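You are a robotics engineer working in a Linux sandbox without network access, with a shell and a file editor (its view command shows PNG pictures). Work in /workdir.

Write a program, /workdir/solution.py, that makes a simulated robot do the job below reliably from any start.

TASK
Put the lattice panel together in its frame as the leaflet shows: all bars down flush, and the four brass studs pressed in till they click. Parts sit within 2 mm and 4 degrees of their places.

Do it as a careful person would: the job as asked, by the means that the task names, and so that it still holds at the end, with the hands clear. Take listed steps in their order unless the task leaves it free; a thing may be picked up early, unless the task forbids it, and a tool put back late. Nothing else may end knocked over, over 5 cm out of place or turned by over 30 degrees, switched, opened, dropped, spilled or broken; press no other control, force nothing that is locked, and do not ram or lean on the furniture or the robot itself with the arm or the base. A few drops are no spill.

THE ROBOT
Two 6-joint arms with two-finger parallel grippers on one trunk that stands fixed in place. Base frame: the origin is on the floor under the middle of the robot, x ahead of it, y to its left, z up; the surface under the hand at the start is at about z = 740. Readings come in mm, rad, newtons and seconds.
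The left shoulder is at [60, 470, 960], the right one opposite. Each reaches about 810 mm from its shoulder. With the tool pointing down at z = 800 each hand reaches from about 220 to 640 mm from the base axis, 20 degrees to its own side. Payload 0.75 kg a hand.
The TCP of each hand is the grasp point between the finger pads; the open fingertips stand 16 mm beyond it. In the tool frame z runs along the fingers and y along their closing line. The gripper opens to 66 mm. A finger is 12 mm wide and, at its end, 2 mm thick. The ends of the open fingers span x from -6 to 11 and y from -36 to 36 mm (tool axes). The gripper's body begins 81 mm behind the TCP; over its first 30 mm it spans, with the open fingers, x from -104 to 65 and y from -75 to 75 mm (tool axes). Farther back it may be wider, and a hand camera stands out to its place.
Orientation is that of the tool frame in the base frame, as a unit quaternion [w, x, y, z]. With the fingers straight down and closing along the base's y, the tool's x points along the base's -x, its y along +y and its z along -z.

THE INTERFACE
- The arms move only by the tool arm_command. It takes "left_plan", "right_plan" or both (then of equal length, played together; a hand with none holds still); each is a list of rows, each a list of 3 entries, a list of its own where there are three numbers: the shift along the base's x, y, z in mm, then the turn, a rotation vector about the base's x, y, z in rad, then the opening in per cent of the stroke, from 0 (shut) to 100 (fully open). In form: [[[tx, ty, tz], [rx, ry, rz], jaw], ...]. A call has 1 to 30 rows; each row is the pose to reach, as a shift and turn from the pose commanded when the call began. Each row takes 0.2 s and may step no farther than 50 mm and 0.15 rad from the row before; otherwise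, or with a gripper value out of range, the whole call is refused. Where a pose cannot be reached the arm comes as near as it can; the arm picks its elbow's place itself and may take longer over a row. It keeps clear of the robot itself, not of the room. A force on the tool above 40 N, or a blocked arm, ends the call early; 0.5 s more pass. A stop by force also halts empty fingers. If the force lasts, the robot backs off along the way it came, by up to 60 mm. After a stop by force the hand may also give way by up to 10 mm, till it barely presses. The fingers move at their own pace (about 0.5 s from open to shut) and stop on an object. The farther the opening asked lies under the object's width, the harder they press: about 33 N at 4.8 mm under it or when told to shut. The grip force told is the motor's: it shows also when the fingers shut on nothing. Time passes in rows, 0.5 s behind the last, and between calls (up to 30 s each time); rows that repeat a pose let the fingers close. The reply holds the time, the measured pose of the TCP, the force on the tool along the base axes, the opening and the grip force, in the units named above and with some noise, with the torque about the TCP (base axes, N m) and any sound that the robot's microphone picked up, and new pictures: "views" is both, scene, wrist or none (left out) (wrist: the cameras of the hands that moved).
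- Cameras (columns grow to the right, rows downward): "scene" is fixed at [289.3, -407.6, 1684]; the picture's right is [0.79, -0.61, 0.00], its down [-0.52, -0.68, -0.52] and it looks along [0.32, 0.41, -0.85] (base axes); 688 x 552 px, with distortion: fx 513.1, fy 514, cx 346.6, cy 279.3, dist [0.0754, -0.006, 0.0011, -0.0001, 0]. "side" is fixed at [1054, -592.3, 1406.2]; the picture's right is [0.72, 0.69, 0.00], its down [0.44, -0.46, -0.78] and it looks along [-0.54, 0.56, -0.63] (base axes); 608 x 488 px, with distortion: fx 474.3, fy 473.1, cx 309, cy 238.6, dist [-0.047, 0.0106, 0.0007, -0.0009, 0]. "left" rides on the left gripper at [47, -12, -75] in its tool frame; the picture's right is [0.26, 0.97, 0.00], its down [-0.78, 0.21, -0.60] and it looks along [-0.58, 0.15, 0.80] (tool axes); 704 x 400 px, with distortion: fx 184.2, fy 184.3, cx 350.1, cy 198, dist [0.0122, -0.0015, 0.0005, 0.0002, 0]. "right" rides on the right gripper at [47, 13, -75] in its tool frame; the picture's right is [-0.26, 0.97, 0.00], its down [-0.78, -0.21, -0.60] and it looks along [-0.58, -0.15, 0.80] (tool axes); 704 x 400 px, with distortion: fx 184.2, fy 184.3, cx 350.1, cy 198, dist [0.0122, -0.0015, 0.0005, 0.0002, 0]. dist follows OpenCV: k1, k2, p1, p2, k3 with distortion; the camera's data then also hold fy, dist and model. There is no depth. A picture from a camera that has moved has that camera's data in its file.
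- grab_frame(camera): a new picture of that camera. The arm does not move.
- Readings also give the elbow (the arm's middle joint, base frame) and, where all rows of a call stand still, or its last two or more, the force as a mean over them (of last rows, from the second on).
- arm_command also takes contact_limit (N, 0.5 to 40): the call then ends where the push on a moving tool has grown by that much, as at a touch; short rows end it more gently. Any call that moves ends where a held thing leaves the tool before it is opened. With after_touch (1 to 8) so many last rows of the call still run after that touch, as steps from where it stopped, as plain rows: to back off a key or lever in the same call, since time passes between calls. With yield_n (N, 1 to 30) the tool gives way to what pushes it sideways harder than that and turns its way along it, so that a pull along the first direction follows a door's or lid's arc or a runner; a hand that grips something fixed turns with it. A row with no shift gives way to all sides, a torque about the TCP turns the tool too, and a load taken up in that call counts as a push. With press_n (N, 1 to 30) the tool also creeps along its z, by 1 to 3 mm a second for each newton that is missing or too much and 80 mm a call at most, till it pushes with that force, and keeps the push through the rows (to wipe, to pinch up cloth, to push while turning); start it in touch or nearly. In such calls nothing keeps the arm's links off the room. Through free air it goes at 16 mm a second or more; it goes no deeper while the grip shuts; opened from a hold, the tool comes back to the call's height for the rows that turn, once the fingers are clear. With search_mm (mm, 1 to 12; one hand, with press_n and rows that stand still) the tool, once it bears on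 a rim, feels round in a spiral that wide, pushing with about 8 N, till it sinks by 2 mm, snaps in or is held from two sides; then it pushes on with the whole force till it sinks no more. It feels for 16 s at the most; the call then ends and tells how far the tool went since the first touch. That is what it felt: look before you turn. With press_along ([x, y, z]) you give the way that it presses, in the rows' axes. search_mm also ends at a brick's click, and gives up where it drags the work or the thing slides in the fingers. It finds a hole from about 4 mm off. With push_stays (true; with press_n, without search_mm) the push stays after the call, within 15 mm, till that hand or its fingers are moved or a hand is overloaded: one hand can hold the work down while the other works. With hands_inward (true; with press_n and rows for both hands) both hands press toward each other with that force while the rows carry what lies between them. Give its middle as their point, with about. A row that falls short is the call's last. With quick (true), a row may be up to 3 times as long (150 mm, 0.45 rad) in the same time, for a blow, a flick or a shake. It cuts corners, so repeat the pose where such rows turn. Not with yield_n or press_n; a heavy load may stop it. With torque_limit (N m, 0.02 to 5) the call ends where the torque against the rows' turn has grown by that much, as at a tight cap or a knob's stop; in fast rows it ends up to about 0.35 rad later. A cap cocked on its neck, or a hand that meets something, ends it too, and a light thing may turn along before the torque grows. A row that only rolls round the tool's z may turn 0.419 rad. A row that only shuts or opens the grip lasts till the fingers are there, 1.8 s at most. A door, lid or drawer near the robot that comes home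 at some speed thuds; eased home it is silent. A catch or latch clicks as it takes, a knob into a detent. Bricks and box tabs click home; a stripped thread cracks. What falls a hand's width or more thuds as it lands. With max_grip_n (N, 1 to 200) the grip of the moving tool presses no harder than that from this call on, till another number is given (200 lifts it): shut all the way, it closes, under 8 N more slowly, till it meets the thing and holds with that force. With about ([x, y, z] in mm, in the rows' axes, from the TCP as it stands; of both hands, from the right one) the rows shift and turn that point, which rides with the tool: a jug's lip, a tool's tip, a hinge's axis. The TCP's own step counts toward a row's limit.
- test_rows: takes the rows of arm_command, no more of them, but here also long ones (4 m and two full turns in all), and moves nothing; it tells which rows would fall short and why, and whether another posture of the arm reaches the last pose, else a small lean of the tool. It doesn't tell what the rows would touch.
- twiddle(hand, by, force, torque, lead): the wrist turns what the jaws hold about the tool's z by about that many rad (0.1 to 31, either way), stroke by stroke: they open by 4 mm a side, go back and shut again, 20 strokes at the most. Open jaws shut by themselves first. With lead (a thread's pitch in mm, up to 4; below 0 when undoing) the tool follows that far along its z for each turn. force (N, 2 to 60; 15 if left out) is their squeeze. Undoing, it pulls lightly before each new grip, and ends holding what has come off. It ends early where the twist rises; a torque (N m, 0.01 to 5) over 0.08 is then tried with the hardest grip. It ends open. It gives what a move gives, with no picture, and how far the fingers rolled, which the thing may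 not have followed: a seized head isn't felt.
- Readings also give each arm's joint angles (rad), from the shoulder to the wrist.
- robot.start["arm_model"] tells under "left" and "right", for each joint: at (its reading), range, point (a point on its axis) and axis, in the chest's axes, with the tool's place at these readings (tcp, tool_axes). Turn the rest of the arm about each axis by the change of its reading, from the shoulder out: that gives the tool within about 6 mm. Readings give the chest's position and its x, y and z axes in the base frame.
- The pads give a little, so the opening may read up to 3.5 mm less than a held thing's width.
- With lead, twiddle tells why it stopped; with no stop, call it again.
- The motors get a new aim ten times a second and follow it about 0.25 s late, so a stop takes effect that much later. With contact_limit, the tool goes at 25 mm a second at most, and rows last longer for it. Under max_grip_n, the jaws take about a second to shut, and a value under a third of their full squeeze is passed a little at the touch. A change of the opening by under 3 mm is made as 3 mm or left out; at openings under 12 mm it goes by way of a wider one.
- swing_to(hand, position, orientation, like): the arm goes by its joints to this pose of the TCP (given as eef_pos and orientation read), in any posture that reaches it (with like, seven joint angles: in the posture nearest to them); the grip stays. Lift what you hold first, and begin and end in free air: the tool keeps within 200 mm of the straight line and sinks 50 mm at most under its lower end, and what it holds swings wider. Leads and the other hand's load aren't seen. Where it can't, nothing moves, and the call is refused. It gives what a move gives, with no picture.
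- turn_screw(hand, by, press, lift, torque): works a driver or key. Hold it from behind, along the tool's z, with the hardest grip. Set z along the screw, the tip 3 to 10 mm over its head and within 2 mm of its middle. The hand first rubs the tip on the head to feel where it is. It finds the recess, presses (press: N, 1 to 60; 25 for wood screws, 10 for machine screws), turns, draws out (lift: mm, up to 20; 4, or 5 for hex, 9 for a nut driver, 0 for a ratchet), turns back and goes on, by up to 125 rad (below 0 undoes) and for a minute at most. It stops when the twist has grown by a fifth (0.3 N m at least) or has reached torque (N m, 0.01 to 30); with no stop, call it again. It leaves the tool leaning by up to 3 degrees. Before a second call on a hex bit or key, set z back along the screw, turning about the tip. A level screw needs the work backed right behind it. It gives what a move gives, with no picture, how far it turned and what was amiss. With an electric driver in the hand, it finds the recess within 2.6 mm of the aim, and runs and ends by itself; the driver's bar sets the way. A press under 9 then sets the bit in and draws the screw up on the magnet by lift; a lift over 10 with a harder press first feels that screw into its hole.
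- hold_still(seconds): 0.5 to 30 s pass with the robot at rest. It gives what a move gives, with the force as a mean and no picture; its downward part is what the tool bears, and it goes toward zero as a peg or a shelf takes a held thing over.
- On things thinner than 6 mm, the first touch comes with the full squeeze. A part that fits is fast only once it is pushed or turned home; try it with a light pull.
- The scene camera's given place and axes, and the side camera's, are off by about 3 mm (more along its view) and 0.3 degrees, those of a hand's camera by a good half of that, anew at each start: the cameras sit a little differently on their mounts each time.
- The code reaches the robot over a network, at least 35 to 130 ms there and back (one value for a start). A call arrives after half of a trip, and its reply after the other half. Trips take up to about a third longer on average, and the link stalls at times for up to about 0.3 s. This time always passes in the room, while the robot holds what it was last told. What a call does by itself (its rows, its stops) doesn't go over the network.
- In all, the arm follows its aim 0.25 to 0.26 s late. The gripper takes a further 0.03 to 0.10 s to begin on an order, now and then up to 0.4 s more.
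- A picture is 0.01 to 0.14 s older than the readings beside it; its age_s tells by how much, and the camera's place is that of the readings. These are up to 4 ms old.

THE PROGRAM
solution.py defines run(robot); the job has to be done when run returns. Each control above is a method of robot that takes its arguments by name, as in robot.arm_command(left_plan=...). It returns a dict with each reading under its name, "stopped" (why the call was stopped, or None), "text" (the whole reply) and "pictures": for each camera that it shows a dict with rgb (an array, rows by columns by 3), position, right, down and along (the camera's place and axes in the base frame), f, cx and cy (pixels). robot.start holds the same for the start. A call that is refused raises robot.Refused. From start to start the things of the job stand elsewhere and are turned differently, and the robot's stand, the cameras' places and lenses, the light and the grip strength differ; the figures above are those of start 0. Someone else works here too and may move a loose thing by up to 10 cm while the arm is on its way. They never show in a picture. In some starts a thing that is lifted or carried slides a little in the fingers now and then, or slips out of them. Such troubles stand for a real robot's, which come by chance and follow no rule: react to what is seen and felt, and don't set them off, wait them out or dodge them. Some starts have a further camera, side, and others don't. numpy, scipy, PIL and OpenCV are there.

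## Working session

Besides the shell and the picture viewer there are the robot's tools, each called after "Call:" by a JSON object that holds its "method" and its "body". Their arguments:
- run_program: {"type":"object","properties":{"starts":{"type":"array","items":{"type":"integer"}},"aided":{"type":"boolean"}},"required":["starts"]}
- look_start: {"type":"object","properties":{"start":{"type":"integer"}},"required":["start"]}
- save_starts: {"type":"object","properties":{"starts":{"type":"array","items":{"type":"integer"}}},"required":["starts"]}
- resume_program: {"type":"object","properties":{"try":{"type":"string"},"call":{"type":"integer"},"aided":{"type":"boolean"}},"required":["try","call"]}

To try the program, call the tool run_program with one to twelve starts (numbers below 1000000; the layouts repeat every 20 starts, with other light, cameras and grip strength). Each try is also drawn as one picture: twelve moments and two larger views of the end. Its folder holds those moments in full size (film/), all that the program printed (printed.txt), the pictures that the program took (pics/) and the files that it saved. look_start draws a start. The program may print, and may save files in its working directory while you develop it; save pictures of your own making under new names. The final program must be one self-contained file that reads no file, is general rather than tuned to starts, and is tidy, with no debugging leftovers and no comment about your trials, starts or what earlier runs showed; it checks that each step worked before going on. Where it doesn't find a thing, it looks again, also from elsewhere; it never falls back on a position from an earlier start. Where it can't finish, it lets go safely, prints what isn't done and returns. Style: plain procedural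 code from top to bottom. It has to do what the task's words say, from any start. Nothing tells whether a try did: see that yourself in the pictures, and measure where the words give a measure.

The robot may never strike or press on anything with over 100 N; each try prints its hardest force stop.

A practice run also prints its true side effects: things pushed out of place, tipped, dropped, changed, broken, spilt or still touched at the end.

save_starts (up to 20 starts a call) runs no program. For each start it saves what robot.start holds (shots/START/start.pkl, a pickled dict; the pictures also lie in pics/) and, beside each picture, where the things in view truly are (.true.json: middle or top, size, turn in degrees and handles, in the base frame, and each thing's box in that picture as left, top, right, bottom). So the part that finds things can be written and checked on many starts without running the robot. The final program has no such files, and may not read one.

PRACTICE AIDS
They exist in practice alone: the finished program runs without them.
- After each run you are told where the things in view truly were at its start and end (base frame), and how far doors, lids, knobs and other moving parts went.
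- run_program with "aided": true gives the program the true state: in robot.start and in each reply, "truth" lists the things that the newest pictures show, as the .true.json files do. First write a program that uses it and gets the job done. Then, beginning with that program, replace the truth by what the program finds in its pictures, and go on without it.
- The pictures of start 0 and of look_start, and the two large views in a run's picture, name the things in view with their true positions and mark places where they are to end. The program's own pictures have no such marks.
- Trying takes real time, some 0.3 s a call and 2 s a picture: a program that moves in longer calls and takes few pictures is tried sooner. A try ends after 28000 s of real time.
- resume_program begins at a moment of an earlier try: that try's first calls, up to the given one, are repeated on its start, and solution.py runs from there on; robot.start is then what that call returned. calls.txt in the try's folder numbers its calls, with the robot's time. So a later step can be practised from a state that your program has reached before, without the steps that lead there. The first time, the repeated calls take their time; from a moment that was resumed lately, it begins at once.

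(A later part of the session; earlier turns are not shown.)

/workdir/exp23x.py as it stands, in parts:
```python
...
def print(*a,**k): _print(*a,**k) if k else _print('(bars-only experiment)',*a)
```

Call:
{"method": "resume_program", "body": {"try": "068_start230", "call": 56}}

```text
start 230: the program ran to its end; ended at 126 s after 0 calls; force stops 0; side effects: none; picture: runs/071_start230/film.png
truly, at the start (base frame, mm): long teak bar middle [578.0, -183.0, 752.0], turned 3.0 degrees; long teak bar middle [596.0, -234.0, 752.0], turned -2.0 degrees; long teak bar middle [592.0, -278.0, 752.0], turned -2.0 degrees; long teak bar middle [482.0, -328.0, 752.0], turned -3.0 degrees; short ash bar middle [380.0, 331.0, 752.0], turned -102.0 degrees; short ash bar middle [482.0, 418.0, 752.0], turned -74.0 degrees; short ash bar middle [567.0, 373.0, 752.0], turned -91.0 degrees; short ash bar middle [608.0, 361.0, 752.0], turned -96.0 degrees; short ash bar middle [667.0, 373.0, 752.0], turned -88.0 degrees; short ash bar middle [740.0, 397.0, 752.0], turned -96.0 degrees; brass stud middle [509.0, -380.0, 758.0], turned -90.0 degrees; brass stud middle [561.0, -380.0, 758.0], turned -90.0 degrees; brass stud middle [613.0, -380.0, 758.0], turned -90.0 degrees; brass stud middle [665.0, -380.0, 758.0], turned -90.0 degrees; lattice frame middle [572.0, 40.0, 752.0], turned -90.0 degrees
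truly, at the end (base frame, mm): long teak bar middle [510.0, 41.0, 752.0], turned 90.0 degrees; long teak bar middle [524.0, -229.0, 752.0], turned -1.0 degrees; long teak bar middle [592.0, -278.0, 752.0], turned -2.0 degrees; long teak bar middle [482.0, -328.0, 752.0], turned -3.0 degrees; short ash bar middle [380.0, 331.0, 752.0], turned -102.0 degrees; short ash bar middle [482.0, 418.0, 752.0], turned -74.0 degrees; short ash bar middle [567.0, 373.0, 752.0], turned -91.0 degrees; short ash bar middle [608.0, 361.0, 752.0], turned -96.0 degrees; short ash bar middle [667.0, 373.0, 752.0], turned -88.0 degrees; short ash bar middle [740.0, 397.0, 752.0], turned -96.0 degrees; brass stud middle [509.0, -380.0, 758.0], turned -90.0 degrees; brass stud middle [561.0, -380.0, 758.0], turned -90.0 degrees; brass stud middle [613.0, -380.0, 758.0], turned -90.0 degrees; brass stud middle [665.0, -380.0, 758.0], turned -90.0 degrees; lattice frame middle [573.0, 41.0, 752.0], turned -90.0 degrees; leaflet middle [848.0, 54.0, 873.0], turned -90.0 degrees
stopped: stopped in row 5 (right hand): the held thing left the tool; the commanded pose is now the measured one | openings 33.0 0.0 | z 929.9 842.6
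```

```bash
cd /workdir && cp bak/final_067.py solution.py && cat src/[0-8]*.py | cmp - solution.py && echo restored
```

```text
restored
```

View /workdir/v3.png

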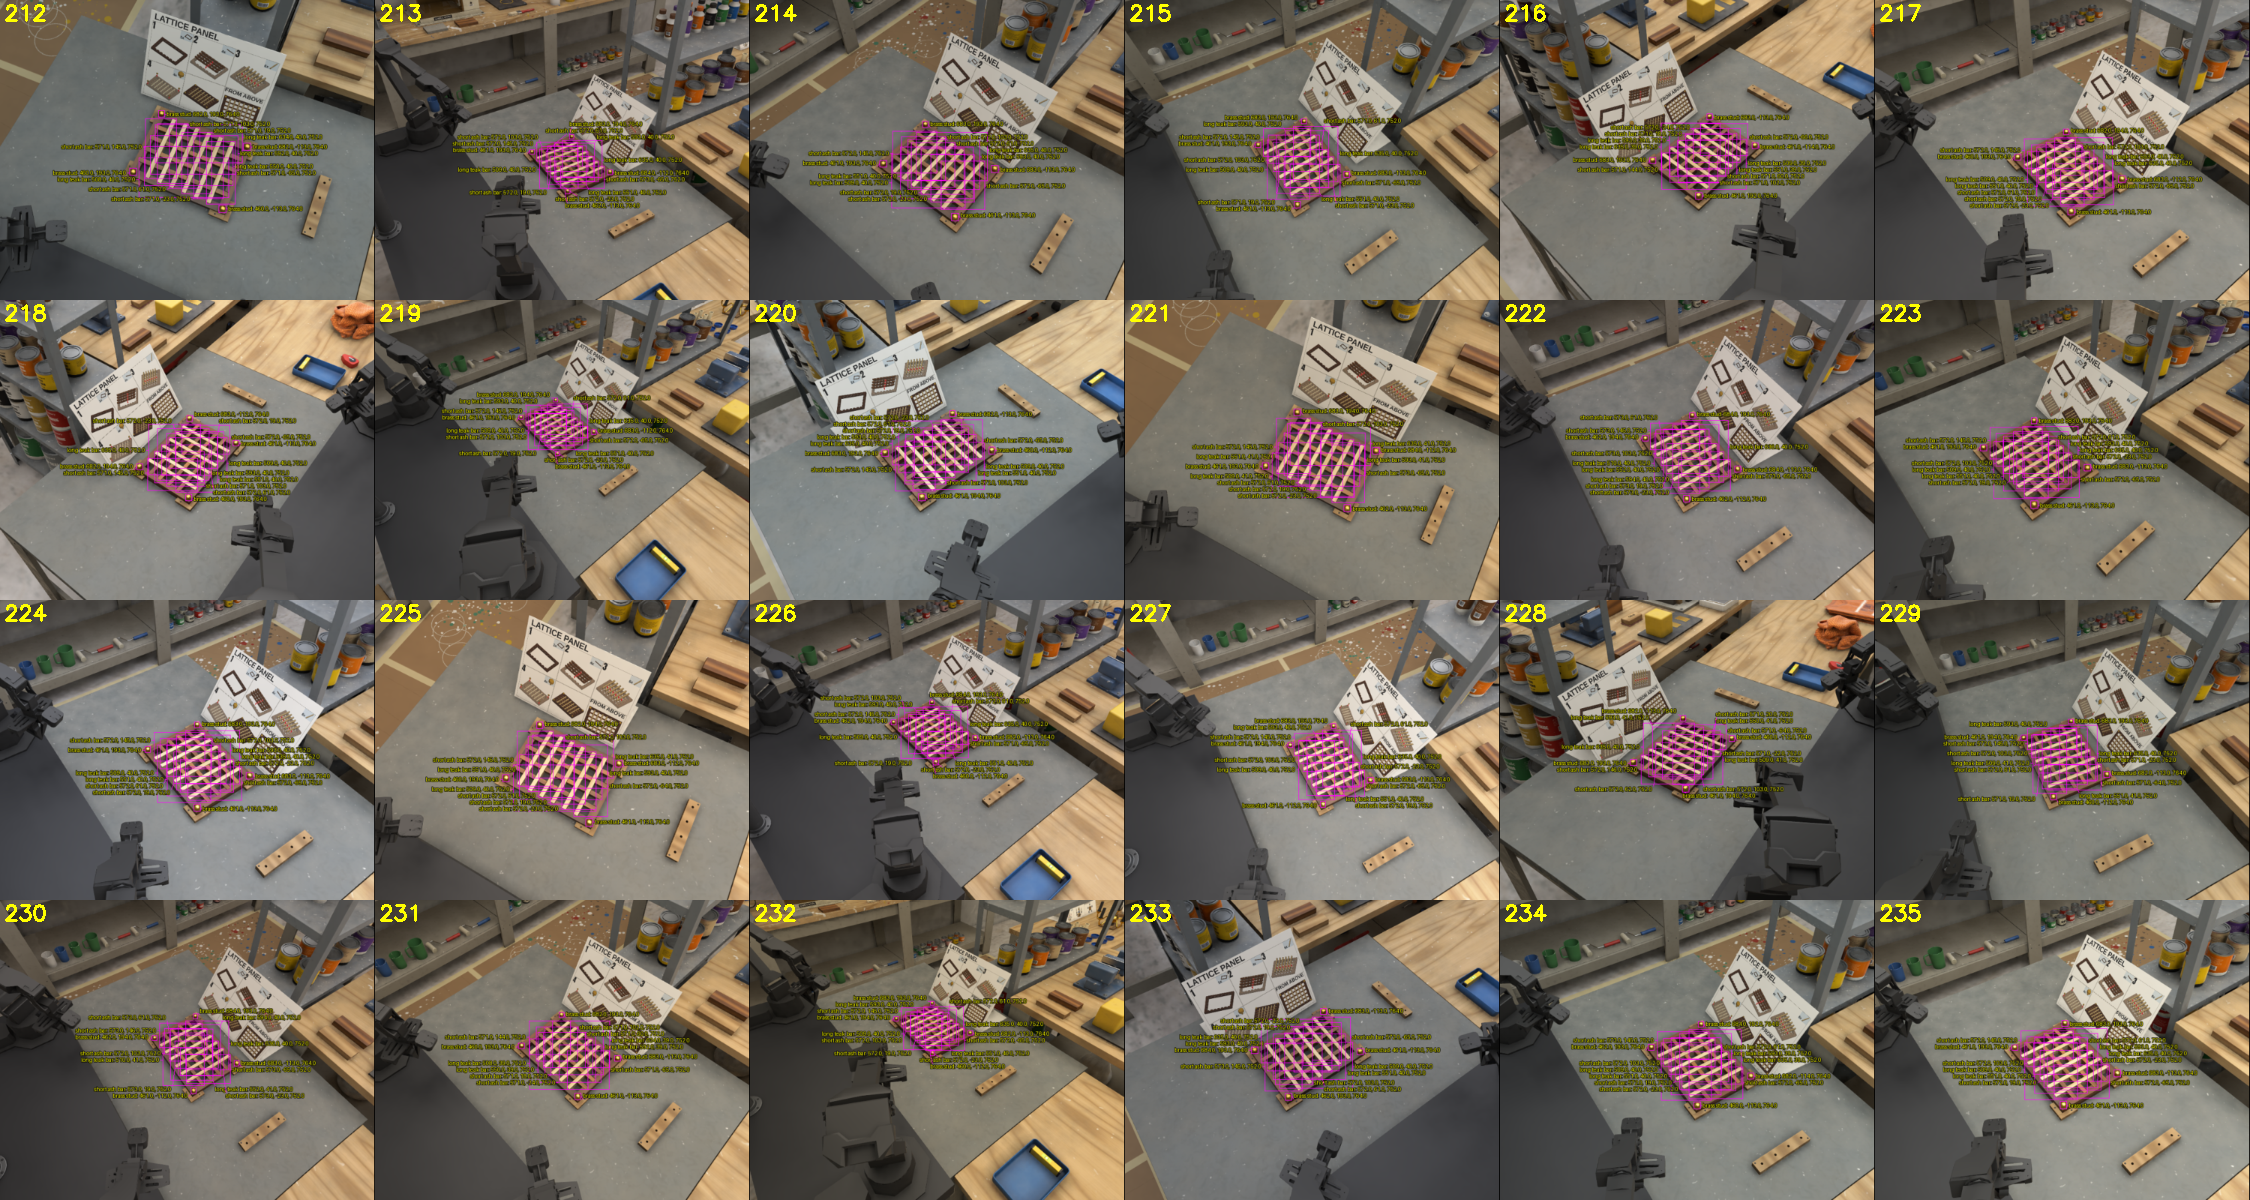

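```bash
cd /workdir && cmp solution.py bak/final_067.py && echo "same as the tested file" && python3 -c "import solution; print(callable(solution.run))" && grep -nE "open\(|pickle|truth|imwrite|imread|trace|debug|TODO|start [0-9]|print\(" solution.py; grep -n "^import\|^from" solution.py; wc -l solution.py
```

```text
same as the tested file
True
689:    best, well_known = None, np.trace(prior[3:, 3:]) < 0.012 ** 2
1903:        print("Done: all bars are flush and the four studs have clicked.")
1907:        print("Not done: {} long bars, {} short bars and {} studs are not home.".format(*left))
6:from contextlib import suppress
7:from itertools import islice, product
9:import cv2
10:import numpy as np
11:from scipy.spatial import ConvexHull
12:from scipy.spatial.transform import Rotation
1907 solution.py
```

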